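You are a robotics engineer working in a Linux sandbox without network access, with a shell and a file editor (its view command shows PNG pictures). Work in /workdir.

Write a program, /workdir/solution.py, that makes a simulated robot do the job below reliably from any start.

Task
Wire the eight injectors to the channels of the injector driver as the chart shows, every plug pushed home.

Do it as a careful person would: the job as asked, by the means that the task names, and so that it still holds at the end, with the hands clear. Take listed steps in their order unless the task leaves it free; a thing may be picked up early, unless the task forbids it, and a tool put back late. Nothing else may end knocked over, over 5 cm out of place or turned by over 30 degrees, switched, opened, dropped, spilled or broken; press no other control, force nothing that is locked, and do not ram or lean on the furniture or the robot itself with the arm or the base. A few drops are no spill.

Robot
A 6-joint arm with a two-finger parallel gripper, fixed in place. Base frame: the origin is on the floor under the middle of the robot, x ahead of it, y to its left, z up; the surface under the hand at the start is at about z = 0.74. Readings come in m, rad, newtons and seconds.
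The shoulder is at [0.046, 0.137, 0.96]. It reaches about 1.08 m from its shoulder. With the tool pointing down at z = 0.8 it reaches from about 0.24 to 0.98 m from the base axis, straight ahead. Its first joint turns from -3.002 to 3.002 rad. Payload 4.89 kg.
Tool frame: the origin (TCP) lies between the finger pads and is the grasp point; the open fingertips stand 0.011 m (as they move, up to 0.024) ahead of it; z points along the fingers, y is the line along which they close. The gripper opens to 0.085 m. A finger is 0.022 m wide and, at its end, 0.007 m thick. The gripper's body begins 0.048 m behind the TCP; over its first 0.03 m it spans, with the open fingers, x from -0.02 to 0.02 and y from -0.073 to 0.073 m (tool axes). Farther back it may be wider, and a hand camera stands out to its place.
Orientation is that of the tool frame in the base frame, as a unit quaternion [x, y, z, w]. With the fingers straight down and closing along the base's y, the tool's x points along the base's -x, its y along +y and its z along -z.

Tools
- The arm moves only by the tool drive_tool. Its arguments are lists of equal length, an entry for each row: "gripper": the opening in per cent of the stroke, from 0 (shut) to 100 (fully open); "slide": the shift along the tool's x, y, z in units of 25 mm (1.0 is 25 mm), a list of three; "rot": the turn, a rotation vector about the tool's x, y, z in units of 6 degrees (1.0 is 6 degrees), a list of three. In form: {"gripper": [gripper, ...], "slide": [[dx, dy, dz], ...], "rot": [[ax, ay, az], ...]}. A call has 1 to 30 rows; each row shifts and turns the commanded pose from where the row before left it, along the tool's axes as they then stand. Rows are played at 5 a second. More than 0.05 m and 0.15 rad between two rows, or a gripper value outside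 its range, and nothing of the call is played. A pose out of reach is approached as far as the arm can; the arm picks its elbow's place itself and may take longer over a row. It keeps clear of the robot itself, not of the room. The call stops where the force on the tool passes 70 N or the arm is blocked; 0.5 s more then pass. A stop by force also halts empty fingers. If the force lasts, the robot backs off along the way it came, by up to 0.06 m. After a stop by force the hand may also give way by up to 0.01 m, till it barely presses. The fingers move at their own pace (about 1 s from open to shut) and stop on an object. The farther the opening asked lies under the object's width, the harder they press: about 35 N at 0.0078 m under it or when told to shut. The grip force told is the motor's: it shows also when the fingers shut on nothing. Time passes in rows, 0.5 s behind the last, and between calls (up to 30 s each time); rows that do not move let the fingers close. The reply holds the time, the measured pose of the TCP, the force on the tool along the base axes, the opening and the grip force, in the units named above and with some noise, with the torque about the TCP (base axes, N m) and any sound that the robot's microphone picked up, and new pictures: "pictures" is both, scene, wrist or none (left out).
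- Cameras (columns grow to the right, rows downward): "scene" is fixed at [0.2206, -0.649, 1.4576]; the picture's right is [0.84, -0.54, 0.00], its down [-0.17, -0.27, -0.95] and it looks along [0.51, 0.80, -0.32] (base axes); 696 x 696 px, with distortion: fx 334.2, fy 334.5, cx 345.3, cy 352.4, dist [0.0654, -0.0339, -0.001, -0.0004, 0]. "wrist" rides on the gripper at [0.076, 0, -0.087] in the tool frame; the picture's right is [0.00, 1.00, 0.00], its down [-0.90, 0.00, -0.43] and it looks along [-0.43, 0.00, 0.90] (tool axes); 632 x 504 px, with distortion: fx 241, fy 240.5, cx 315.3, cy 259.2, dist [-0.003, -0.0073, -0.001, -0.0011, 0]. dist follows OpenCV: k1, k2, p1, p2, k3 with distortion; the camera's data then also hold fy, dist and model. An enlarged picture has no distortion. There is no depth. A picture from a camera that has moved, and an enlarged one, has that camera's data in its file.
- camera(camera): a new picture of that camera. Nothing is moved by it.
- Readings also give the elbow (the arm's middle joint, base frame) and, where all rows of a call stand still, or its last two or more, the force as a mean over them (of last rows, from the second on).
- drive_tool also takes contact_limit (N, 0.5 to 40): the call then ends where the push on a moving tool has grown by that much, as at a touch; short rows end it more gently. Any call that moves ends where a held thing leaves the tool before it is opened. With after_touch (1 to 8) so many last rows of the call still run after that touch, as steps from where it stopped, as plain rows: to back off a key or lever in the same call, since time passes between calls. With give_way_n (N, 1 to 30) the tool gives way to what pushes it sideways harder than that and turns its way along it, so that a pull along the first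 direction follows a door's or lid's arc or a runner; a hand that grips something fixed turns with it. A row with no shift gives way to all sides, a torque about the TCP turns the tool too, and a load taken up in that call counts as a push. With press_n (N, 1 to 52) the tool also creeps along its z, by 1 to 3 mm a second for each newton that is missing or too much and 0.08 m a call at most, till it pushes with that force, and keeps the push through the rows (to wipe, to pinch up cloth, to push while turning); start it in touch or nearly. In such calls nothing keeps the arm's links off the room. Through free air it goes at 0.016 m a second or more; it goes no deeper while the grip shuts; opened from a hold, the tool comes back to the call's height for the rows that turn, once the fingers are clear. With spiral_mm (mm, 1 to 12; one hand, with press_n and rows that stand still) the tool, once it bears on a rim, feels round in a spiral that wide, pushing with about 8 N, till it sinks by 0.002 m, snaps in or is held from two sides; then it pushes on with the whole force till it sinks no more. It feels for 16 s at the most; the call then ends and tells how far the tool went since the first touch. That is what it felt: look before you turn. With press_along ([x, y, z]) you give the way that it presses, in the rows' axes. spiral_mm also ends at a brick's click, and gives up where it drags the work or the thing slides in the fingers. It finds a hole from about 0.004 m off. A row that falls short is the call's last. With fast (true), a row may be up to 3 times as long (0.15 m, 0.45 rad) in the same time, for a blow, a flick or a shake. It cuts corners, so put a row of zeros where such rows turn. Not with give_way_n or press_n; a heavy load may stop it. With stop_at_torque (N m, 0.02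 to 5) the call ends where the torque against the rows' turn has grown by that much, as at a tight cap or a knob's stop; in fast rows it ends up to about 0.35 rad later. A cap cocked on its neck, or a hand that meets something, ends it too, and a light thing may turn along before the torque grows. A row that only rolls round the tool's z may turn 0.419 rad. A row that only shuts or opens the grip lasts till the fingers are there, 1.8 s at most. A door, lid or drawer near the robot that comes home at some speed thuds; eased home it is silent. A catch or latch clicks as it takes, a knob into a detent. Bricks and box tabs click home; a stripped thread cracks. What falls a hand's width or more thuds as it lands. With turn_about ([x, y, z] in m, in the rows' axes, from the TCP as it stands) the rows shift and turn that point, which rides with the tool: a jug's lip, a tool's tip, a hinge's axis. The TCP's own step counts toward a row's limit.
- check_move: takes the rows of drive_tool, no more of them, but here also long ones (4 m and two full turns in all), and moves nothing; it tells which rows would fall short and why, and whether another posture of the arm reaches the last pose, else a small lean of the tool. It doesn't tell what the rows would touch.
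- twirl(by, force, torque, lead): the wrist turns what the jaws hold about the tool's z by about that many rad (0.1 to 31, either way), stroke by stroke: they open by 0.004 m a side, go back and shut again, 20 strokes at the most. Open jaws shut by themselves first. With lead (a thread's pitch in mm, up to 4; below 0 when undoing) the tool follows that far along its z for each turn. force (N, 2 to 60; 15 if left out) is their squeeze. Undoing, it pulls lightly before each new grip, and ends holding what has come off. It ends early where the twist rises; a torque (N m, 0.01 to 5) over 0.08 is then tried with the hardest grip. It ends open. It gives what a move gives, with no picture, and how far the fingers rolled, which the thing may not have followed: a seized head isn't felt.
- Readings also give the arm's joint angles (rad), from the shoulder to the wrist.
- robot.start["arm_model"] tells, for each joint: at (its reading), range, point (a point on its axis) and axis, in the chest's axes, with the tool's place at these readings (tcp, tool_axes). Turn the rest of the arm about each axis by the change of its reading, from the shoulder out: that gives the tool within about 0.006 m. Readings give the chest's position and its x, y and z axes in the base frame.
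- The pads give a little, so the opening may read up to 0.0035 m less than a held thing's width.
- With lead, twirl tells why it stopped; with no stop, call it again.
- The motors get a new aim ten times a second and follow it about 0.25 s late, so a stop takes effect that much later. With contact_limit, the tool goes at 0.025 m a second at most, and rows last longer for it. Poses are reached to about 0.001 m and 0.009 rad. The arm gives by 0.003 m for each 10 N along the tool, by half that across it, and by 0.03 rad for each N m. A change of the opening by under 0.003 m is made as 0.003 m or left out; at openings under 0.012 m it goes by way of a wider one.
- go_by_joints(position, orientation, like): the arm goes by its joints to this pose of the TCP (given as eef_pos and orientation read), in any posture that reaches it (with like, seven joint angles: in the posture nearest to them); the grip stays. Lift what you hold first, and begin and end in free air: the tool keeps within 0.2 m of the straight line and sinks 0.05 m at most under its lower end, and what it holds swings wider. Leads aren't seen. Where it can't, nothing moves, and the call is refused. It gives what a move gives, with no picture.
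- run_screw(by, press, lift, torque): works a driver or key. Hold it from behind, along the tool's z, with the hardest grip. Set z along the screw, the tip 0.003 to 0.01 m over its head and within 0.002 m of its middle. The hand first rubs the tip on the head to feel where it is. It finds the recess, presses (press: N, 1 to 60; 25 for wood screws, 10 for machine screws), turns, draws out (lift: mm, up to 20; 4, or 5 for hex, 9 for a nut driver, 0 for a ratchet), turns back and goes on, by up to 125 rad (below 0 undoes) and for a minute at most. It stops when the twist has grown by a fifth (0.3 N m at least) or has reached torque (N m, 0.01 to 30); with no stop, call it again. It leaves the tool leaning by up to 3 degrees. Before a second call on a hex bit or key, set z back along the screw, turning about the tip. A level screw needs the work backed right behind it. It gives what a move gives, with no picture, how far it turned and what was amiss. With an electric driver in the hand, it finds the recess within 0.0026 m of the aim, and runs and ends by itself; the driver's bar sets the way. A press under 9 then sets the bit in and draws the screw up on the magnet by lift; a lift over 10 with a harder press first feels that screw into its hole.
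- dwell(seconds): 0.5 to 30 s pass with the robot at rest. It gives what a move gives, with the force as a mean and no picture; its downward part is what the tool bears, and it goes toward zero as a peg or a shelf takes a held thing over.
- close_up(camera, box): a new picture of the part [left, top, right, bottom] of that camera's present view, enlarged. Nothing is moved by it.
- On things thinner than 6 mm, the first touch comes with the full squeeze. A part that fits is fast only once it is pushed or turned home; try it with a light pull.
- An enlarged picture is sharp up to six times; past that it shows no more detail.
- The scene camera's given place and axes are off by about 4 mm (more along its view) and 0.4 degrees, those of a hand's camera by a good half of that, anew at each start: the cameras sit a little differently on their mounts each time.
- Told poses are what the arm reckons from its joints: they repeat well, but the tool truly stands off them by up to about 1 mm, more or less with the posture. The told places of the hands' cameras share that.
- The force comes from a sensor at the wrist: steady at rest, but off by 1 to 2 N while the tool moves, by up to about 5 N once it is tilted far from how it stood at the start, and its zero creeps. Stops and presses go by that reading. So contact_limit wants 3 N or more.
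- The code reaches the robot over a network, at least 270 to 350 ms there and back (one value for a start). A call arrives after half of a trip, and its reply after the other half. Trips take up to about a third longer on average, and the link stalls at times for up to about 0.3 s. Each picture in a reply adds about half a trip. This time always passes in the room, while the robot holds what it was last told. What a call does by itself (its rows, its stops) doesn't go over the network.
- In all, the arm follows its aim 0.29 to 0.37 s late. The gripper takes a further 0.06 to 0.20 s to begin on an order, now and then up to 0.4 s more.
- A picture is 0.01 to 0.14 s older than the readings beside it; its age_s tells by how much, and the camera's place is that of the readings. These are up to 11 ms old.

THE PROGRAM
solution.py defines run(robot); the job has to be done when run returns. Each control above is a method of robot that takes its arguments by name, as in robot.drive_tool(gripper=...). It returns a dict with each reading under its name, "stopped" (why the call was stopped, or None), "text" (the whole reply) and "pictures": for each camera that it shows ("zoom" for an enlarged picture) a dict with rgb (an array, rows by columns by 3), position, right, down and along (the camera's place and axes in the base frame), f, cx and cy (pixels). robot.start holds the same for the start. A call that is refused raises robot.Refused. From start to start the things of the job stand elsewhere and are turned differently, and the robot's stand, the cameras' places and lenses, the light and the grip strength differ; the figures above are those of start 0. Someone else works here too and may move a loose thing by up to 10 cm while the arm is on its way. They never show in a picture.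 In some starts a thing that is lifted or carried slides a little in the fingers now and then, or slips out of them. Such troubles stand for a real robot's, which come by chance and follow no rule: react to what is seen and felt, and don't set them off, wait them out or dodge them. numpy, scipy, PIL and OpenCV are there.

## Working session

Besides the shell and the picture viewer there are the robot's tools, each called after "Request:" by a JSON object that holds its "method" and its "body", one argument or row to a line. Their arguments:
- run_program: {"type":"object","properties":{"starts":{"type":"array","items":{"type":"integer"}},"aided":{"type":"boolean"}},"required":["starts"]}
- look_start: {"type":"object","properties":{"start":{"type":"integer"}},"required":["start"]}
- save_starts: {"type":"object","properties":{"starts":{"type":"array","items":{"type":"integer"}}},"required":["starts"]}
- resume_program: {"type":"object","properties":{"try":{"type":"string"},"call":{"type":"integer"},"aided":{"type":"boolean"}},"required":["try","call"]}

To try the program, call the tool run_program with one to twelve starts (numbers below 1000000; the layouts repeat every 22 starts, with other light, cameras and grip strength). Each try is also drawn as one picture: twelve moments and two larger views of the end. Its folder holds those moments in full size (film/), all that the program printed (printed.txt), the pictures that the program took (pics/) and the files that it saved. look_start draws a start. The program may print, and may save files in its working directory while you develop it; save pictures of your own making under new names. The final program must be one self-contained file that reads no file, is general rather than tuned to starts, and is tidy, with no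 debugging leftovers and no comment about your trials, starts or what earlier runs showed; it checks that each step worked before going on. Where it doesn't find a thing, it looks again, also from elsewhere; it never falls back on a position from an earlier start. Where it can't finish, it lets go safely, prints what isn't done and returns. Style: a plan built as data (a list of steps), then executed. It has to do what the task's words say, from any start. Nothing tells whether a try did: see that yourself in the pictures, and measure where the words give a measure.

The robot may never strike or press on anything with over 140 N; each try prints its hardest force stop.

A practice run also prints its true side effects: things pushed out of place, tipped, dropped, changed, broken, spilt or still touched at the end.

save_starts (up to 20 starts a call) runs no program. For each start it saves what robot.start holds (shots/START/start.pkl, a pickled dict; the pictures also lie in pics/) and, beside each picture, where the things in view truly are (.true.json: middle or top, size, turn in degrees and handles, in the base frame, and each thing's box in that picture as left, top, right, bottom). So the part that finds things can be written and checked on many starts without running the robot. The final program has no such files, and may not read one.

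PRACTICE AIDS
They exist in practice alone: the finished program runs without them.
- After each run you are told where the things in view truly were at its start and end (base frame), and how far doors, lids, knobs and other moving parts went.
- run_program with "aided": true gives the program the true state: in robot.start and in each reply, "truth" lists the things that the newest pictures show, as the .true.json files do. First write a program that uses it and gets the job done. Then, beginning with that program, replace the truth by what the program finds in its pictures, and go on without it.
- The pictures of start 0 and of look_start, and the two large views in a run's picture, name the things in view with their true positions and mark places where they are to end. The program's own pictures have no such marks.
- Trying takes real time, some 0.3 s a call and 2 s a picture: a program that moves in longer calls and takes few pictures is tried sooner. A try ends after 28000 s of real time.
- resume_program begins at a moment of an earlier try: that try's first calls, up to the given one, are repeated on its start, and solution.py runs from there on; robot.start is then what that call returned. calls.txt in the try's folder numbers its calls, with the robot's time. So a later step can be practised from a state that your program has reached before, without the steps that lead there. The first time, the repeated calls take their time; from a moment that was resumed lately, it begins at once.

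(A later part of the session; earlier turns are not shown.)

View /workdir/pics/a.png

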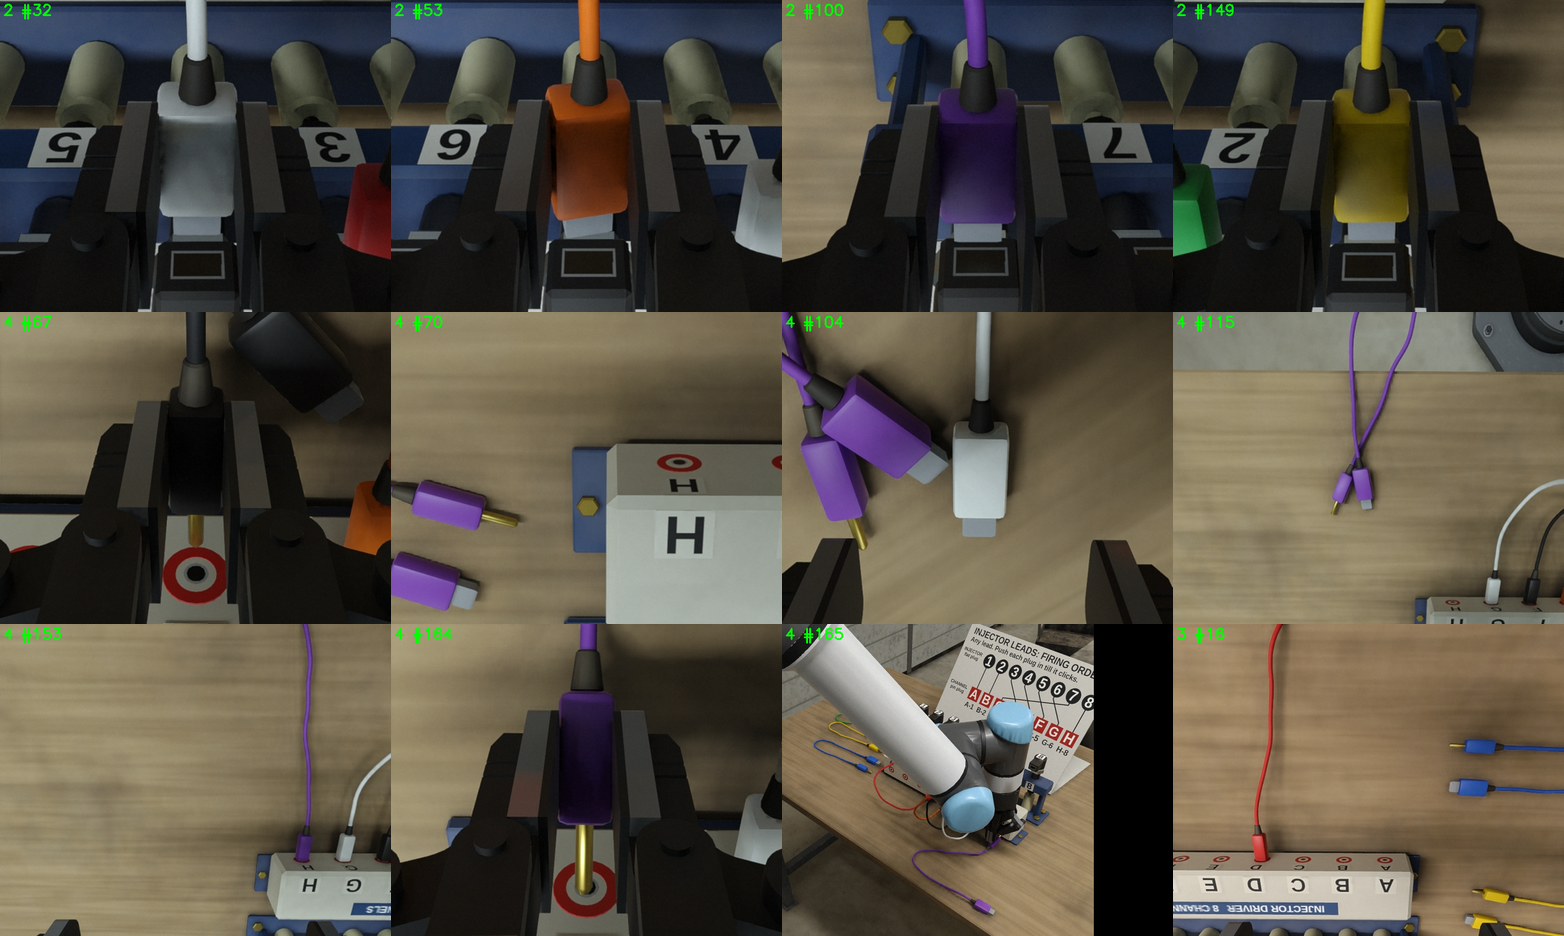

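```bash
cd /workdir && wc -l src/* dev/*.py dev/*.sh
```

```text
    13 src/00_head.py
   187 src/10_geometry.py
   203 src/20_arm.py
   142 src/30_rig.py
   230 src/40_plugs.py
   193 src/50_bench.py
   234 src/60_skills.py
   112 src/70_job.py
    72 dev/base0.py
    22 dev/exp_common.py
    19 dev/exp_lift.py
    25 dev/explore1.py
    25 dev/explore2.py
    20 dev/explore3.py
    51 dev/explore4.py
    30 dev/explore5.py
    22 dev/full1.py
    28 dev/full2.py
    33 dev/full3.py
    61 dev/hooks.py
    12 dev/mont.py
    11 dev/sh.py
  1314 dev/sol.py
     7 dev/survey1.py
    23 dev/survey2.py
    13 dev/survey3.py
    18 dev/t10.py
    19 dev/t9.py
     5 dev/t_chart.py
    10 dev/t_det.py
     9 dev/t_edge.py
    39 dev/t_fing.py
    29 dev/t_held.py
    14 dev/t_pal.py
    34 dev/t_rig.py
    10 dev/t_route.py
    18 dev/t_trace.py
     8 dev/tr.py
    35 dev/util.py
    15 dev/v1.py
    12 dev/v2.py
     8 dev/v3.py
    13 dev/v4.py
     3 dev/build.sh
  3401 total
```

```bash
cd /workdir && cat src/00_head* src/10_geometry* src/20_arm*
```

```text
"""Wires eight injectors to the channels of their driver as the chart shows."""

from collections import Counter
from dataclasses import dataclass
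from functools import cached_property

import cv2
import numpy as np
from scipy import ndimage, optimize, sparse
from scipy.sparse.csgraph import dijkstra
from scipy.spatial.transform import Rotation


# --------------------------------------------------------------------------- geometry

UP = np.array([0.0, 0.0, 1.0])
MM = 0.001


def unit(vector):
    return vector / np.linalg.norm(vector, axis=-1, keepdims=True)


def wrap(angle):
    return (angle + np.pi) % (2 * np.pi) - np.pi


def level(heading):
    """The level unit vector with this heading."""
    return np.array([np.cos(heading), np.sin(heading), 0.0])


def attitude(heading, pitch=0.0, roll=0.0):
    """Axes (columns: ahead, left, up) of a thing whose nose is raised by pitch; takes arrays too."""
    angles = np.stack(np.broadcast_arrays(heading, -np.asarray(pitch), roll), -1)
    return Rotation.from_euler("ZYX", angles).as_matrix()


def grid(*axes):
    """All combinations of the values, one a row."""
    return np.stack(np.meshgrid(*axes, indexing="ij"), -1).reshape(-1, len(axes))


def span(half, step):
    count = int(round(half / step))
    return np.arange(-count, count + 1) * step


def along_line(corners, step):
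    """Points along a polyline and the line's direction at each."""
    corners = np.asarray(corners, float)
    points, directions = [], []
    for a, b in zip(corners, corners[1:]):
        count = max(1, int(round(np.linalg.norm(b - a) / step)))
        points.append(a + (np.arange(count)[:, None] + 0.5) / count * (b - a))
        directions.append(np.tile(unit(b - a), (count, 1)))
    return np.vstack(points), np.vstack(directions)


def arc(centre, first, second, angles):
    """Points of the circle with these two radius vectors, and its direction at each."""
    cos, sin = np.cos(angles)[:, None], np.sin(angles)[:, None]
    return centre + cos * first + sin * second, unit(cos * second - sin * first)


def stacked(parts):
    """Joins a list of (points, directions, ...) tuples, column by column."""
    return tuple(np.vstack(column) for column in zip(*parts))


class Frame:
    """An origin and axes (columns) in the base frame."""

    def __init__(self, origin, axes):
        self.origin, self.axes = np.asarray(origin, float), np.asarray(axes, float)

    def to_base(self, points):
        return self.origin + np.asarray(points, float) @ self.axes.T

    def from_base(self, points):
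        return (np.asarray(points, float) - self.origin) @ self.axes

    @property
    def ahead(self):
        return self.axes[:, 0]

    @property
    def heading(self):
        return float(np.arctan2(self.axes[1, 0], self.axes[0, 0]))

    @property
    def pitch(self):
        return float(np.arcsin(self.axes[2, 0]))


# --------------------------------------------------------------------------- pictures

class View:
    """A picture with its camera, corrected by offset: a shift and a turn in the camera's axes."""

    def __init__(self, picture, offset=np.zeros(6)):
        self.rgb = picture.get("rgb")
        told = np.array([picture["right"], picture["down"], picture["along"]], float).T
        self.eye = np.asarray(picture["position"], float) + told @ offset[:3]
        self.axes = told @ Rotation.from_rotvec(offset[3:]).as_matrix()
        self.focal = np.array([picture["f"], picture.get("fy", picture["f"])], float)
        self.centre = np.array([picture["cx"], picture["cy"]], float)
        self.dist = picture.get("dist")

    def project(self, points):
        local = (np.asarray(points) - self.eye) @ self.axes
        xy = local[..., :2] / np.maximum(local[..., 2:], 1e-3)
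        if self.dist is not None:
            k1, k2, p1, p2, k3 = self.dist
            x, y = xy[..., 0], xy[..., 1]
            r2 = np.minimum(x * x + y * y, 3.5)
            gain = 1 + r2 * (k1 + r2 * (k2 + r2 * k3))
            xy = np.stack([x * gain + 2 * p1 * x * y + p2 * (r2 + 2 * x * x),
                           y * gain + p1 * (r2 + 2 * y * y) + 2 * p2 * x * y], -1)
        return xy * self.focal + self.centre

    def inside(self, pixels, margin=1):
        size = np.array(self.rgb.shape[1::-1])
        return np.all((pixels >= margin) & (pixels <= size - 1 - margin), -1)

    def scale(self, point):
        """Pixels to the metre at that point."""
        return self.focal[0] / ((point - self.eye) @ self.axes[:, 2])

    def normals(self, points, directions):
        """Pixels of the points of an edge, and the edge's normals in the picture."""
        pixels = self.project(points)
        tangent = unit(self.project(points + 1e-4 * directions) - pixels + 1e-12)
        return pixels, np.stack([-tangent[..., 1], tangent[..., 0]], -1)

    @cached_property
    def smooth(self):
        return cv2.GaussianBlur(self.rgb.astype(np.float32), (0, 0), 0.8) + 12.0

    @cached_property
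    def tone(self):
        """Logarithmic colours, in which light and colour cast are mere offsets."""
        return np.log(self.smooth)

    def flat(self, frame, rows, columns, image=None):
        """The picture as it lies in the frame's xy plane, and where that plane is in view."""
        pixels = self.project(frame.to_base(grid(rows, columns, [0.0])))
        pixels = pixels.reshape(len(rows), len(columns), 2)
        return sample(self.tone if image is None else image, pixels), self.inside(pixels)


def sample(image, pixels):
    """The image's values at an array of (column, row) places."""
    places = np.clip(pixels, -1e4, 1e4).astype(np.float32).reshape(-1, 2)
    width = 1024
    padded = np.resize(places, (len(places) // width + 1, width, 2))
    values = cv2.remap(image, padded, None, cv2.INTER_LINEAR, borderMode=cv2.BORDER_REPLICATE)
    return values.reshape(-1, *image.shape[2:])[:len(places)].reshape(pixels.shape[:-1] + image.shape[2:])


def fit_edges(view, model, start, sigma, reaches, floor=0.02):
    """Moves a model onto the picture's edges.

    model(values) gives points on its edges, their directions and, for each, the way the tone
    changes across it (zeros for any way). sigma tells how far each value may stray from start, and
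    reaches how many pixels each round searches. Returns the values and the share of edges found.
    """
    start, sigma = np.asarray(start, float), np.asarray(sigma, float)
    values, found = start.copy(), 0.0
    for reach in reaches:
        points, directions, change = model(values)
        pixels, normals = view.normals(points, directions)
        steps = span(reach + 1, 0.5)
        profile = sample(view.smooth, pixels[:, None] + steps[:, None] * normals[:, None])
        slope = (profile[:, 2:] - profile[:, :-2]) / profile.mean(1, keepdims=True)
        strength = np.where(change.any(1)[:, None], np.einsum("nsc,nc->ns", slope, change),
                            np.linalg.norm(slope, axis=2))
        steps = steps[1:-1]
        peak = (strength[:, 1:-1] >= strength[:, :-2]) & (strength[:, 1:-1] > strength[:, 2:])
        merit = peak * np.sqrt(np.maximum(strength[:, 1:-1], 0)) * np.exp(-(steps[1:-1] / reach) ** 2)
        best = 1 + merit.argmax(1)
        before, top, after = (strength[np.arange(len(best)), best + k] for k in (-1, 0, 1))
        offset = steps[best] + 0.25 * (before - after) / np.minimum(before - 2 * top + after, -1e-9)
        valid = (merit.max(1) > 0) & (top > floor) & view.inside(pixels, 2)
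        offset = np.where(valid, offset, 0.0)
        trust = valid * np.minimum(top / (4 * floor), 1.0)
        jacobian = np.stack([
            np.sum((view.project(model(values + 1e-3 * sigma * axis)[0]) - pixels) * normals, 1) * 1e3
            for axis in np.eye(len(values))], 1)
        step = np.zeros(len(values))
        for tolerance in (1.0, 0.5, 0.3, 0.3):
            miss = (offset - jacobian @ step) / max(tolerance * reach, 0.7)
            weight = trust / (1 + miss ** 2) ** 2 * 2 / reach ** 2
            step = np.linalg.solve(jacobian.T @ (jacobian * weight[:, None]) + np.eye(len(values)),
                                   jacobian.T @ (weight * offset) - (values - start) / sigma)
        values = values + step * sigma
        found = float(np.mean(valid & (np.abs(offset - jacobian @ step) < 1.5)))
    return values, found


# --------------------------------------------------------------------------- the arm
# A pose of the hand is a Frame at the TCP: ahead is the way the camera faces, up is up the fingers.

TOOL_AXES = np.diag([-1.0, 1.0, -1.0])
STROKE = 0.0853
GIVE = 0.00032
ROW_SHIFT, ROW_TURN = 0.048, 0.14
UPPER_ARM, FOREARM, WRIST_SIDE, WRIST_AHEAD, HAND_LENGTH = 0.425, 0.392, 0.134, 0.100, 0.242


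class Setback(Exception):
    """A step did not work as planned."""


def hand_pose(place, heading, pitch=0.0, roll=0.0):
    """Fingers down, rolled about the heading, then leaning forward by pitch."""
    return Frame(place, Rotation.from_euler("ZXY", [heading, roll, -pitch]).as_matrix())


def shifted(pose, shift):
    return Frame(pose.origin + shift, pose.axes)


class Arm:
    """Drives the hand to poses in the base frame and takes pictures with its camera."""

    def __init__(self, robot):
        self.robot = robot
        self.reading = robot.start
        model = robot.start["arm_model"]
        self.shoulder = np.array(model["point"][0]) + robot.start["chest position"]
        self.wrist_range = model["range"][-1][1]
        self.aim = self.pose
        self.opening = STROKE
        self.hitch = None
        self.sounds = []
        self.lens = {k: v for k, v in robot.start["pictures"]["wrist"].items() if k != "rgb"}
        self.picture_size = np.array(robot.start["pictures"]["wrist"]["rgb"].shape[1::-1])
        start = Frame(self.pose.origin, np.array(model["tool_axes"]).T @ TOOL_AXES)
        camera = View(self.lens)
        self.mount = Frame(start.from_base(camera.eye), start.axes.T @ camera.axes)
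        self.camera_offset = np.zeros(6)

    @property
    def pose(self):
        axes = Rotation.from_quat(self.reading["orientation"]).as_matrix()
        return Frame(self.reading["eef_pos"], axes @ TOOL_AXES)

    @property
    def force(self):
        return np.array(self.reading.get("mean force", self.reading["force"]))

    @property
    def width(self):
        return self.reading["width"]

    def posture(self, pose):
        """For this pose: the first and the last joint's angle, and where the forearm ends."""
        wrist = pose.to_base([0, 0, HAND_LENGTH]) - self.shoulder
        base = np.arctan2(wrist[1], wrist[0]) - np.arcsin(min(1.0, WRIST_SIDE / np.hypot(*wrist[:2])))
        side = level(base + np.pi / 2)
        ahead = unit(np.cross(side, pose.axes[:, 2]))
        twist = np.arctan2(ahead @ pose.axes[:, 1], ahead @ pose.axes[:, 0])
        return base, twist, wrist - WRIST_AHEAD * ahead - WRIST_SIDE * side

    def reaches(self, pose, spare=0.008):
        """Whether the arm gets there with reach to spare and its elbow clear of the robot's body."""
        base, _, forearm_end = self.posture(pose)
        reach = np.linalg.norm(forearm_end)
        if not 0.17 < reach < UPPER_ARM + FOREARM - spare:
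            return False
        bend = np.arccos((UPPER_ARM ** 2 + reach ** 2 - FOREARM ** 2) / (2 * UPPER_ARM * reach))
        lean_back = bend - np.arctan2(forearm_end @ level(base), forearm_end[2])
        return lean_back < 0.55 and UPPER_ARM * np.sin(lean_back) * abs(np.sin(base)) < 0.08

    def turns_to(self, pose):
        """Whether the last joint stays well within its range in this pose."""
        return abs(self.posture(pose)[1]) < self.wrist_range - 0.12

    def nearest_reached(self, pose, most_lean=0):
        """The pose, leaning out by up to so many degrees and drawn towards the middle of the arm's
        range as far as need be."""
        out = unit((pose.origin - self.shoulder) * [1, 1, 0])
        inward = self.shoulder + 0.55 * out + 0.05 * UP - pose.origin
        poses = (Frame(pose.origin + part * inward, Rotation.from_rotvec(lean * np.cross(out, UP)).as_matrix() @ pose.axes)
                 for part, lean in grid(np.linspace(0, 1, 41), np.radians(np.arange(0, most_lean + 1, 10))))
        return next((near for near in poses if self.reaches(near, 0.015)), pose)

    def path(self, start, end, pace):
        """Poses from start to end, a row apart, turning the way round that the wrist allows."""
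        first, last = (Rotation.from_matrix(pose.axes).as_euler("ZXY") for pose in (start, end))
        (base0, twist0, _), (base1, twist1, _) = self.posture(start), self.posture(end)
        expected = (base1 - base0) - (twist1 - twist0)
        turn = last - first
        turn[0] = expected + wrap(turn[0] - expected)
        shift = end.origin - start.origin
        turned = np.hypot(abs(turn[0]) + abs(turn[1] * np.sin(first[2])), np.linalg.norm(turn[1:]))
        count = max(1, int(np.ceil(max(np.linalg.norm(shift) / pace, turned / ROW_TURN))))
        return [Frame(start.origin + part * shift, Rotation.from_euler("ZXY", first + part * turn).as_matrix())
                for part in np.arange(1, count + 1) / count]

    def route(self, start, end, pace, detours=2):
        """The path from start to end, bent inwards where it would leave the arm's range."""
        poses = self.path(start, end, pace)
        beyond = [pose for pose in poses[:-1] if not self.reaches(pose, 0.004)]
        if not beyond or not detours:
            return poses
        via = self.nearest_reached(beyond[len(beyond) // 2])
        return self.route(start, via, pace, detours - 1) + self.route(via, end, pace, detours - 1)

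    def move(self, *poses, opening=None, pace=ROW_SHIFT, rest=0, **options):
        """Goes through the poses in straight lines, then rests some rows. False if it did not arrive."""
        if opening is not None:
            self.opening = opening
        steps = [self.aim]
        for pose in poses:
            steps += self.route(steps[-1], pose, pace)
        steps += [steps[-1]] * rest
        for first in range(0, len(steps) - 1, 30):
            pairs = list(zip(steps[first:first + 30], steps[first + 1:first + 31]))
            self.note(self.robot.drive_tool(
                gripper=[min(100.0, 100 * self.opening / STROKE)] * len(pairs),
                slide=[(TOOL_AXES @ a.from_base(b.origin) / 0.025).tolist() for a, b in pairs],
                rot=[(TOOL_AXES @ Rotation.from_matrix(a.axes.T @ b.axes).as_rotvec(degrees=True) / 6).tolist()
                     for a, b in pairs], **options))
            self.aim, self.hitch = pairs[-1][1], self.reading["stopped"]
            if np.linalg.norm(self.pose.origin - self.aim.origin) > 0.005 + 1.3 * GIVE * np.linalg.norm(self.force):
                self.hitch = self.hitch or "it fell short"
            if self.hitch:
                self.aim = self.pose
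                return False
        self.correct_aim()
        return True

    def correct_aim(self):
        """Keeps the reckoned aim from drifting off the arm's own, which shows where nothing pushes."""
        if np.linalg.norm(self.force) < 2.0:
            turn = Rotation.from_matrix(self.pose.axes @ self.aim.axes.T).as_rotvec()
            self.aim = Frame(self.aim.origin + 0.3 * (self.pose.origin - self.aim.origin),
                             Rotation.from_rotvec(0.3 * turn).as_matrix() @ self.aim.axes)

    def go(self, *poses, **options):
        """A move that has to arrive."""
        if not self.move(*poses, **options):
            raise Setback(f"the arm did not arrive: {self.hitch}")

    def note(self, reading):
        self.reading = reading
        self.sounds += [line for line in reading["text"].splitlines() if line.startswith("heard")]

    def heard(self, sound):
        """How often that sound has been heard so far."""
        return sum(line.count(sound) for line in self.sounds)

    def camera_at(self, pose):
        """The hand camera, without a picture, as it stands in this pose."""
        right, down, along = (pose.axes @ self.mount.axes).T
        place = pose.to_base(self.mount.origin)
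        return View({**self.lens, "position": place, "right": right, "down": down, "along": along},
                    self.camera_offset)

    def look(self, points=None, margin=0.0):
        """A picture, enlarged so that it holds the points with a margin (in metres) round them."""
        if points is None:
            return View(self.robot.camera(camera="wrist")["pictures"]["wrist"], self.camera_offset)
        camera = self.camera_at(self.pose)
        points = np.atleast_2d(points)
        pixels = camera.project(points)
        low, high = pixels.min(0), pixels.max(0)
        size = high - low + 2 * margin * abs(camera.scale(points.mean(0)))
        size = self.picture_size * np.clip(np.max(size / self.picture_size), 1 / 6, 1)
        corner = np.clip((low + high - size) / 2, 0, self.picture_size - size)
        reply = self.robot.close_up(camera="wrist", box=[int(v) for v in (*corner, *(corner + size))])
        return View(reply["pictures"]["zoom"], self.camera_offset)


def finger_outline(width):
    """The edges of the two open fingertips that the hand camera sees, in the hand's frame."""
    half, tip, thick, corner = 0.0109, -0.011, 0.0066, 0.005
    parts = []
    for side in (1, -1):
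        inner, outer = side * width / 2, side * (width / 2 + thick)
        brow = corner * np.array([0.17, 0, 0.44]) + [-half, 0, tip]
        parts += [along_line([[half, inner, 0.015], [half, inner, tip + corner]], MM),
                  arc([half - corner, inner, tip + corner], [corner, 0, 0], [0, 0, -corner], np.arange(0.1, 1.5, 0.17)),
                  along_line([[half - corner, inner, tip], [corner - half, inner, tip]], MM),
                  along_line([brow + [0, inner + side * MM, 0], brow + [0, outer - side * MM, 0]], 0.5 * MM),
                  along_line([[-half, outer, tip + corner], [-half, outer, 0.015]], MM)]
    return stacked(parts)


def camera_offset(view, hand, width):
    """How the camera truly sits on its mount, from the open fingertips, and the share of them found."""
    points, directions = finger_outline(width)
    points, directions = hand.to_base(points) - view.eye, directions @ hand.axes.T

    def model(offset):
        turn = view.axes @ Rotation.from_rotvec(offset[3:]).as_matrix() @ view.axes.T
        return view.eye + (points - view.axes @ offset[:3]) @ turn, directions @ turn, np.zeros_like(points)

    return fit_edges(view, model, np.zeros(6), [0.003] * 3 + [0.004] * 3, (30, 20, 15, 8, 4, 2, 1.5))
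```

```bash
cd /workdir && cat src/30_rig* src/40_plugs*
```

```text
# --------------------------------------------------------------------------- the rig
# Its frame stands on the table under the middle of the driver's front: x into the sockets, y to
# the left (channel A, injector 1), z up.

TABLE_Z = 0.74
CHANNELS = "ABCDEFGH"
SOCKET_Y = (3.5 - np.arange(8)) * 0.046
SOCKET_XZ = {"pin": (0.0, 0.030), "flat": (0.090, 0.146)}
DRIVER_TOP = 0.064
RIG_BOXES = (((0.0, -0.188, 0.0), (0.06, 0.188, DRIVER_TOP)), ((0.004, -0.211, 0.0), (0.15, 0.211, 0.009)),
             ((0.09, -0.195, 0.0), (0.155, 0.195, 0.10)), ((0.09, -0.178, 0.10), (0.16, 0.178, 0.175)))
GREY = np.ones(3) / np.sqrt(3)
REDDER = np.array([0.0, -1.0, -1.0]) / np.sqrt(2)


def socket_place(kind, index):
    x, z = SOCKET_XZ[kind]
    return np.array([x, SOCKET_Y[index], z])


def spot_driver(view):
    """A rough frame of the rig from the driver's pale top and blue label, and how well they match."""
    step = 0.004
    axis = span(0.9, step)
    plane = Frame([*view.eye[:2], TABLE_Z + DRIVER_TOP], np.eye(3))
    tone, seen = view.flat(plane, axis, axis)
    cues = np.dstack([tone.mean(2), tone[..., 2] - tone[..., 0], seen]).astype(np.float32)
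    zones = {"top": grid([0.006, 0.03], np.linspace(-0.18, 0.18, 12)),
             "ends": grid([0.045], [-0.175, -0.15, -0.125, 0.125, 0.15, 0.175]),
             "label": grid([0.045], np.linspace(-0.1, 0.1, 10)),
             "rail": grid([0.11, 0.13], np.linspace(-0.18, 0.18, 8)),
             "table": np.vstack([grid([-0.05], np.linspace(-0.12, 0.12, 6)), grid([0.01, 0.03], [-0.22, 0.22])])}

    def match(poses):
        cos, sin = np.cos(poses[:, 2:]), np.sin(poses[:, 2:])
        light, blue, share = {}, {}, 1.0
        for name, (x, y) in ((name, zone.T) for name, zone in zones.items()):
            places = np.stack([poses[:, 1:2] + sin * x + cos * y, poses[:, :1] + cos * x - sin * y], -1)
            light[name], blue[name], inside = sample(cues, (places - axis[0]) / step).T
            share = share * inside.mean(0)
        pale, tint = light["top"].mean(0), blue["top"].mean(0)
        tests = [1 - np.abs(light["top"] - pale) / 0.5, 1 - np.abs(blue["top"] - tint) / 0.3,
                 1 - np.abs(light["ends"] - pale) / 0.5, (blue["label"] - tint) / 0.4,
                 (pale - light["rail"]) / 0.8, (blue["rail"] - tint + 0.2) / 0.6, (tint - blue["table"]) / 0.3]
        return share * np.prod([np.clip(test, 0, 1).mean(0) for test in tests], 0) ** 0.5

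    bluer = np.where(seen, cues[..., 1] - cv2.blur(cues[..., 1], (15, 15)), 0)[::2, ::2]
    labels = axis[2 * np.column_stack(np.unravel_index(np.argsort(-bluer, None)[:700], bluer.shape))]
    headings = np.radians(np.arange(0, 360, 5))
    poses = np.column_stack([np.repeat(labels, len(headings), 0), np.tile(headings, len(labels))])
    poses[:, :2] -= 0.045 * np.column_stack([np.cos(poses[:, 2]), np.sin(poses[:, 2])])
    nearby = grid(span(0.012, 0.003), span(0.012, 0.003), np.radians(span(4, 1)))
    poses = (poses[np.argsort(-match(poses))[:12], None] + nearby).reshape(-1, 3)
    scores = match(poses)
    x, y, heading = poses[scores.argmax()]
    return Frame(plane.to_base([x, y, -DRIVER_TOP]), attitude(heading)), float(scores.max())


def socket_outline(kind):
    """The edges of a socket's mark about its middle, and how the colour changes across them, inwards."""
    if kind == "pin":
        edges = [(arc(np.zeros(3), [0, r, 0], [0, 0, r], np.radians(np.arange(0, 360, 10))), change)
                 for r, change in ((0.0087, REDDER), (0.0055, -REDDER))]
    else:
        edges = [(along_line([[0, w, -h], [0, w, h], [0, -w, h], [0, -w, -h], [0, w, -h]], MM), change)
                 for w, h, change in ((0.0071, 0.00465, GREY), (0.0058, 0.00315, -GREY))]
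    return stacked([(points, directions, np.tile(change, (len(points), 1))) for (points, directions), change in edges])


def fit_rig(view, rough):
    """The rig's frame from the eight red rings, and the share of their edges found."""
    points, directions, change = socket_outline("pin")
    points, directions, change = stacked([(points + socket_place("pin", k), directions, change) for k in range(8)])

    def frame(values):
        return Frame(rough.to_base(values[:3]), attitude(rough.heading + values[3]))

    def model(values):
        rig = frame(values)
        return rig.to_base(points), directions @ rig.axes.T, change

    values, found = fit_edges(view, model, np.zeros(4), [0.01, 0.01, 0.002, 0.06], (25, 20, 15, 10, 6, 4, 2, 1.5))
    return frame(values * [1, 1, 0, 1]), found


def fit_socket(view, socket, kind, hand, gap):
    """A socket's frame as it shows between the fingers, and the share of its edges found."""
    points, directions, change = socket_outline(kind)
    points, directions = socket.to_base(points), directions @ socket.axes.T
    shown = np.abs(hand.from_base(points)[:, 1]) < gap / 2
    shift, found = fit_edges(view, lambda shift: (points[shown] + shift, directions[shown], change[shown]),
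                             np.zeros(3), [0.0015] * 3, (20, 12, 6, 3, 2), floor=0.012)
    return shifted(socket, shift), found


# --------------------------------------------------------------------------- the chart
# Its frame lies in the middle of its lower edge: x up its face, y to the left, z out of its face.

CHART_SIZE, CHART_LEAN = (0.302, 0.424), np.radians(60)
CHART_Y = 0.1145 - 0.0426 * np.arange(8)
LETTER_ROW, NUMBER_ROW, STUB = 0.1355, 0.228, 0.0235


def find_chart(view, rig):
    """The chart's frame from its rows of red squares and black discs, and how well they match."""
    zones = {"red": grid(LETTER_ROW + np.array([-0.013, 0.013]), np.r_[CHART_Y - 0.014, CHART_Y + 0.014], [0]),
             "black": grid([NUMBER_ROW], np.r_[CHART_Y - 0.0135, CHART_Y + 0.0135], [0]),
             "pale": np.vstack([grid([0.06, LETTER_ROW + 0.023], CHART_Y, [0]),
                                grid([LETTER_ROW, NUMBER_ROW], np.r_[CHART_Y + 0.0213, CHART_Y[-1] - 0.023], [0])])}
    poses = grid(np.arange(0.16, 0.42, 0.008), span(0.22, 0.006), np.radians(span(30, 5)))
    for keep, step in ((20, 0.003), (3, 0.001), (1, 0.0005), (1, 0)):
        origins, axes = rig.to_base(poses * [1, 1, 0]), attitude(rig.heading + poses[:, 2], CHART_LEAN)
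        red, black, pale = (sample(view.tone, view.project(origins[:, None] + zone @ axes.transpose(0, 2, 1)))
                            for zone in zones.values())
        paper = pale.mean(1, keepdims=True)
        red, black, pale = red - paper, black - paper, pale - paper
        tests = [(red[..., 0] - red[..., 1]) / 0.8, -black[..., 0] / 0.9, 1 + pale[..., 1] / 0.7]
        scores = np.prod([np.clip(test, 0, 1).mean(1) for test in tests], 0)
        best = np.argsort(-scores)[:keep]
        poses = (poses[best, None] + step * grid(span(2, 1), span(2, 1), span(12, 6))).reshape(-1, 3)
    return Frame(origins[best[0]], axes[best[0]]), float(scores[best[0]])


def read_chart(view, chart):
    """The injector that each channel's line leads to, or None if the lines are not clear."""
    step = MM / 2
    rows, columns = np.arange(LETTER_ROW + 0.015, NUMBER_ROW - 0.015, step), span(0.2, step)
    green = view.flat(chart, rows, columns)[0][..., 1]
    ink = ndimage.maximum_filter(ndimage.grey_closing(green, 15) - green, 3) > 0.25
    parts = np.linspace(0.05, 0.95, 60)
    x = LETTER_ROW + STUB + parts * (NUMBER_ROW - LETTER_ROW - 2 * STUB)
    y = CHART_Y[:, None, None] * (1 - parts) + CHART_Y[None, :, None] * parts
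    readings = []
    for up, left in grid(span(0.003, step), span(0.003, step)):
        drawn = ink[np.rint((x + up - rows[0]) / step).astype(int),
                    np.rint((y + left - columns[0]) / step).astype(int)].mean(2)
        channels, injectors = optimize.linear_sum_assignment(-drawn)
        readings.append((drawn[channels, injectors].min(), injectors.tolist()))
    clearness, injectors = max(readings)
    return injectors if clearness > 0.85 else None


# --------------------------------------------------------------------------- plugs
# A plug's frame lies in the middle of its shoulder, with x along the contact.

LEADS = {"red": (0.85, 0.13, 0.11), "blue": (0.13, 0.32, 0.78), "yellow": (0.97, 0.80, 0.10),
         "green": (0.13, 0.62, 0.22), "white": (0.92, 0.92, 0.90), "orange": (0.92, 0.42, 0.08),
         "purple": (0.52, 0.22, 0.70), "black": (0.13, 0.13, 0.14)}
MATERIALS = {"wood": (0.62, 0.50, 0.37), "brass": (0.85, 0.68, 0.28), "steel": (0.66, 0.66, 0.68), **LEADS}
BODY_LENGTH, BOOT_LENGTH, CORD_LENGTH = 0.030, 0.010, 0.34


@dataclass(frozen=True)
class Shape:
    kind: str
    width: float
    height: float
    taper: float
    contact: tuple
    metal: str


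PIN = Shape("pin", 0.013, 0.013, 0.0005, (0.016, 0.004, 0.004), "brass")
FLAT = Shape("flat", 0.017, 0.013, 0.0, (0.010, 0.011, 0.006), "steel")
FLAT_ON_EDGE = Shape("flat", 0.013, 0.017, 0.0, (0.010, 0.006, 0.011), "steel")
CORD = Shape("cord", 0.004, 0.004, 0.0, (0.0, 0.0, 0.0), "")
SHAPES = {"pin": PIN, "flat": FLAT}


@dataclass
class Plug:
    colour: str
    shape: Shape
    frame: Frame
    score: float

    @property
    def name(self):
        return f"{self.colour} {self.shape.kind} plug"

    @property
    def middle(self):
        return self.frame.to_base([-BODY_LENGTH / 2, 0, 0])

    @property
    def cord(self):
        """The piece of cord behind the boot, as a thing to be gripped like a plug."""
        return Plug(self.colour, CORD, shifted(self.frame, -0.036 * self.frame.ahead), self.score)


class Palette:
    """Tells how much a pixel is like each material, given the tone of the bare table."""

    LOW, STEP, COUNT = np.log(12.0), 0.05, 64

    def __init__(self, wood_tone):
        light = (np.exp(wood_tone) - 12) / MATERIALS["wood"]
        levels = self.LOW + self.STEP * (np.arange(self.COUNT, dtype=np.float32) + 0.5)
        metric = (np.eye(3) - np.outer(GREY, GREY)) / 0.09 + np.outer(GREY, GREY) / 0.25
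        cells = (grid(levels, levels, levels) @ metric).astype(np.float32)
        likeness = {}
        for name, albedo in MATERIALS.items():
            darkest = {"wood": 0.5, "white": 0.6, "steel": 0.45}.get(name, 0.4)
            shine = {"wood": 0.012, "brass": 0.012, "black": 0.05}.get(name, 0.14)
            shade, gloss = grid(np.geomspace(darkest, 1.35, 7), shine * np.linspace(0, 1, 5) ** 2).T[..., None]
            gloss = gloss * np.minimum(shade, 1) ** 3
            colours = np.minimum(light * shade * (np.power(albedo, 2.2) + gloss) ** (1 / 2.2), 255)
            looks = (np.log(colours + 12) @ metric).astype(np.float32)
            cost = (np.sum(looks ** 2, 1) - 2 * cells @ looks.T).min(1) + np.sum(cells ** 2, 1)
            likeness[name] = np.exp(-cost / 2)
        self.tables = {name: value / (value + 0.02 + (name != "wood") * likeness["wood"])
                       for name, value in likeness.items()}

    def paint(self, view):
        """A map of the view for each material."""
        r, g, b = np.moveaxis(np.clip((view.tone - self.LOW) / self.STEP, 0, self.COUNT - 1).astype(int), -1, 0)
        cells = (r * self.COUNT + g) * self.COUNT + b
        return {name: table[cells] for name, table in self.tables.items()}


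def plug_zones(shape):
    """Where a picture of the plug should show what, in its frame."""
    side, top, (length, wide, thick) = shape.width / 2, shape.height / 2, shape.contact
    rim = np.vstack([grid(np.linspace(-0.027, -0.003, 5), [-side - 0.002, side + 0.002]),
                     grid([-0.031, 0.001], [-side + 0.002, side - 0.002])])
    return {"body": grid(np.linspace(-0.028, -0.002, 6), [-side + 0.0018, 0, side - 0.0018], [top]),
            "rim above": np.column_stack([rim, np.full(len(rim), top - MM)]),
            "rim below": np.column_stack([rim, np.full(len(rim), -top + MM)]),
            "contact": grid(length - np.array([0.002, 0.0035, 0.005]), [-wide / 4, wide / 4], [thick / 2]),
            "beside": grid([length * 0.7], [-wide / 2 - 0.0025, wide / 2 + 0.0025], [0.002]),
            "beyond": grid([length + 0.003, length + 0.007], [0], [0]),
            "boot": grid([-0.039, -0.037, -0.035], [0], [0.003]),
            "cord": grid([-0.049, -0.046, -0.043], [0], [0]),
            "around": grid([-0.04, -0.015, 0.01], [-0.02, 0.02], [-top])}


def likeness(view, maps, colour, shape, origins, axes):
    """For each of these frames, how well the picture shows such a plug there (0 to 1)."""
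    zones = plug_zones(shape)

    def seen(zone, material):
        return sample(maps[material], view.project(origins[:, None] + zones[zone] @ axes.transpose(0, 2, 1)))

    rim = 1 - np.minimum(seen("rim above", colour), seen("rim below", colour)).mean(1)
    trim = (0.3 * seen("contact", shape.metal).mean(1) + 0.1 * (1 - seen("beside", "steel").mean(1))
            + 0.15 * (1 - seen("beyond", colour).mean(1)) + 0.2 * seen("boot", "black").mean(1)
            + 0.25 * seen("cord", colour).mean(1))
    table = np.minimum(2.5 * seen("around", "wood").mean(1), 1)
    return seen("body", colour).mean(1) ** 2 * rim ** 2 * (0.1 + 0.9 * trim) * (0.4 + 0.6 * table)


def blobs(view, paint, centre, radius):
    """Places on the table near centre where the paint lies as thick as a plug's body, the thickest first."""
    step = 0.0015
    axis = span(radius, step)
    plane = Frame([*centre[:2], TABLE_Z + 0.011], np.eye(3))
    paint, seen = view.flat(plane, axis, axis, paint)
    mass = cv2.GaussianBlur(paint * seen, (0, 0), 0.005 / step) - cv2.GaussianBlur(paint, (0, 0), 0.016 / step)
    rows, columns = np.nonzero((mass > 0.2) & (mass == ndimage.maximum_filter(mass, 11)))
    order = np.argsort(-mass[rows, columns])
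    return plane.to_base(np.column_stack([axis[rows], axis[columns], 0 * rows]))[order]


def fit_lying_plug(view, maps, colour, place):
    """The plug lying on the table near that place which best explains the picture."""
    fits = []
    for shape in (PIN, FLAT, FLAT_ON_EDGE):
        poses = np.array([[*place[:2], 0.0]])
        for reach, sway, turn, keep in ((span(0.009, 0.003), span(0.002, 0.002), span(180, 10), 6),
                                        (span(0.002, 0.001), span(0.002, 0.001), span(6, 3), 1),
                                        (span(0.001, 0.0005), span(0.001, 0.0005), span(3, 1), 1)):
            moves = grid(reach, sway, np.radians(turn))
            headings = (poses[:, 2:] + moves[:, 2]).ravel()
            axes = attitude(headings)
            shifts = np.einsum("nij,nj->ni", axes[:, :, :2], np.tile(moves[:, :2], (len(poses), 1)))
            middles = np.repeat(poses * [1, 1, 0], len(moves), 0) + shifts + (TABLE_Z + shape.height / 2) * UP
            origins = middles + BODY_LENGTH / 2 * axes[:, :, 0]
            scores = likeness(view, maps, colour, shape, origins, axes)
            best = np.argsort(-scores)[:keep]
            poses = np.column_stack([middles[best, :2], headings[best]])
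        fits.append(Plug(colour, shape, Frame(origins[best[0]], axes[best[0]]), float(scores[best[0]])))
    return max(fits, key=lambda plug: plug.score * (0.85 if plug.shape is FLAT_ON_EDGE else 1))


def plug_outline(shape):
    """The edges of a plug that show from behind and above, a (points, directions) pair for each."""
    side, top, (length, wide, thick) = shape.width / 2 - shape.taper, shape.height / 2 - shape.taper, shape.contact
    rear, end, across, bottom = -BODY_LENGTH, -BODY_LENGTH - BOOT_LENGTH, side - 0.002, 0.0004 - top
    lines = [[[-0.0005, -across, top - 0.0005], [-0.0005, across, top - 0.0005]],
             [[rear, -across, top], [rear, across, top]],
             [[length, -wide / 4, thick / 2 - 0.0005], [length, wide / 4, thick / 2 - 0.0005]]]
    for s in (1, -1):
        lines += [[[rear + 0.0005, s * 0.0042, bottom], [rear + 0.0005, s * (side - MM), bottom]],
                  [[length - 0.005, s * wide / 2, thick / 2], [length - 0.002, s * wide / 2, thick / 2]],
                  [[rear - 0.002, s * 0.0038, 0], [end + MM, s * 0.0029, 0]],
                  [[-0.007, s * side, top - MM], [-0.002, s * side, top - MM]],
                  [[rear + MM, s * side, 0.002 - top], [rear + MM, s * side, 0]]]
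    return [along_line(line, 0.4 * MM) for line in lines] + [
        arc([end - 0.0003, 0, 0], [0, 0.002, 0], [0, 0, 0.002], np.linspace(0.5, 2.64, 10))]


def fit_held_plug(view, hand, held, shape):
    """The plug's frame in the hand as the picture shows it, and the share of its edges found."""
    edges = plug_outline(shape)
    points, directions = stacked(edges)
    weights = np.concatenate([np.full(len(edge), len(edge) ** -0.5) for edge, _ in edges])
    plug = Frame(hand.to_base(held.origin), hand.axes @ held.axes)
    pivot = np.array([-BODY_LENGTH / 2, 0, 0])
    sight = unit((pivot - plug.from_base(view.eye)) * [1, 0, 1])
    _, normals = view.normals(plug.to_base(points), directions @ plug.axes.T)
    slopes = [cv2.GaussianBlur(np.gradient(view.tone, axis=axis), (0, 0), 1.5) for axis in (1, 0)]

    across, deep, pitch = grid(span(0.008, 0.0003), span(0.006, 0.002), np.radians(span(18, 1.5))).T
    shifts = np.outer(across, np.cross(sight, [0, 1, 0])) + np.outer(deep, sight)
    pixels = view.project(plug.to_base((points - pivot) @ attitude(0, pitch).transpose(0, 2, 1) + (pivot + shifts)[:, None]))
    strength = np.linalg.norm(sum(sample(slope, pixels) * normals[:, k, None] for k, slope in enumerate(slopes)), axis=-1)
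    scores = strength / (strength + 0.04) @ weights / weights.sum()
    best = np.argmax(scores - 0.01 * np.hypot(np.linalg.norm(shifts, axis=1) / 0.002, pitch / 0.07))

    def frame(values):
        axes = attitude(*values[3:])
        return Frame(plug.to_base(pivot + values[:3] - axes @ pivot), plug.axes @ axes)

    def model(values):
        return frame(values).to_base(points), directions @ frame(values).axes.T, np.zeros_like(points)

    values, found = fit_edges(view, model, [*shifts[best], 0, pitch[best], 0],
                              [0.0015, 0.0004, 0.0015, 0.02, 0.04, 0.04], (5, 3, 2, 1.5, 1.5), floor=0.012)
    return Frame(hand.from_base(frame(values).origin), hand.axes.T @ frame(values).axes), found


def cheapest_way(cost, first, last):
    """The rows and columns of the cheapest way between two cells of a map."""
    cells = np.arange(cost.size).reshape(cost.shape)
    links = [(cells[:-1], cells[1:], 1.0), (cells[:, :-1], cells[:, 1:], 1.0),
             (cells[:-1, :-1], cells[1:, 1:], np.sqrt(2)), (cells[:-1, 1:], cells[1:, :-1], np.sqrt(2))]
    a, b, length = (np.concatenate([np.broadcast_to(link[k], link[0].shape).ravel() for link in links])
                    for k in range(3))
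    graph = sparse.coo_matrix(((cost.flat[a] + cost.flat[b]) * length, (a, b)), (cost.size, cost.size))
    _, onward = dijkstra(graph, directed=False, indices=cells[last], return_predecessors=True)
    way = [cells[first]]
    while way[-1] != cells[last]:
        way.append(onward[way[-1]])
    return np.unravel_index(way, cost.shape)


def trace_lead(view, maps, pin, flat):
    """Follows the cord between two plugs. Gives how far it runs from each before another lead lies
    over it, and whether it touches another lead at all."""
    step = 0.0012
    axis = span(0.26, step)
    ends = np.array([plug.frame.to_base([-BODY_LENGTH - BOOT_LENGTH - 0.005, 0, 0]) for plug in (pin, flat)])
    plane = Frame([*ends.mean(0)[:2], TABLE_Z + 0.004], np.eye(3))
    paints = {colour: view.flat(plane, axis, axis, maps[colour])[0] for colour in LEADS}
    tone, seen = view.flat(plane, axis, axis)
    light = tone.max(2)
    dark = np.clip((cv2.morphologyEx(light, cv2.MORPH_CLOSE, np.ones((9, 9))) - light - 0.35) / 0.2, 0, 1)
    coloured = np.max([paint for colour, paint in paints.items() if colour not in ("black", "white")], 0)
    paints["black"] = np.maximum(paints["black"], dark) * (1 - coloured)
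    own = paints.pop(pin.colour)
    other = np.max(list(paints.values()), 0)
    cells = np.clip(np.rint((plane.from_base(ends)[:, :2] - axis[0]) / step), 0, len(axis) - 1).astype(int)
    way = cheapest_way(1 / np.where(seen, 0.008 + own + 0.04 * other, 0.02), *map(tuple, cells))
    run = np.r_[0, np.cumsum(np.hypot(*np.diff(way)))] * step
    covered = ndimage.binary_opening((own[way] < 0.3) & (other[way] > 0.5), [1, 1]) & (np.minimum(run, run[-1] - run) > 0.003)
    beside = ndimage.maximum_filter(ndimage.grey_opening(other * (1 - own), 2), 7)[way]
    touches = covered.any() or (beside[8:-8] > 0.6).any() or abs(run[-1] - CORD_LENGTH) > 0.06
    if not covered.any():
        return {"pin": np.inf, "flat": np.inf}, touches
    return {"pin": run[covered][0], "flat": run[-1] - run[covered][-1]}, touches
```

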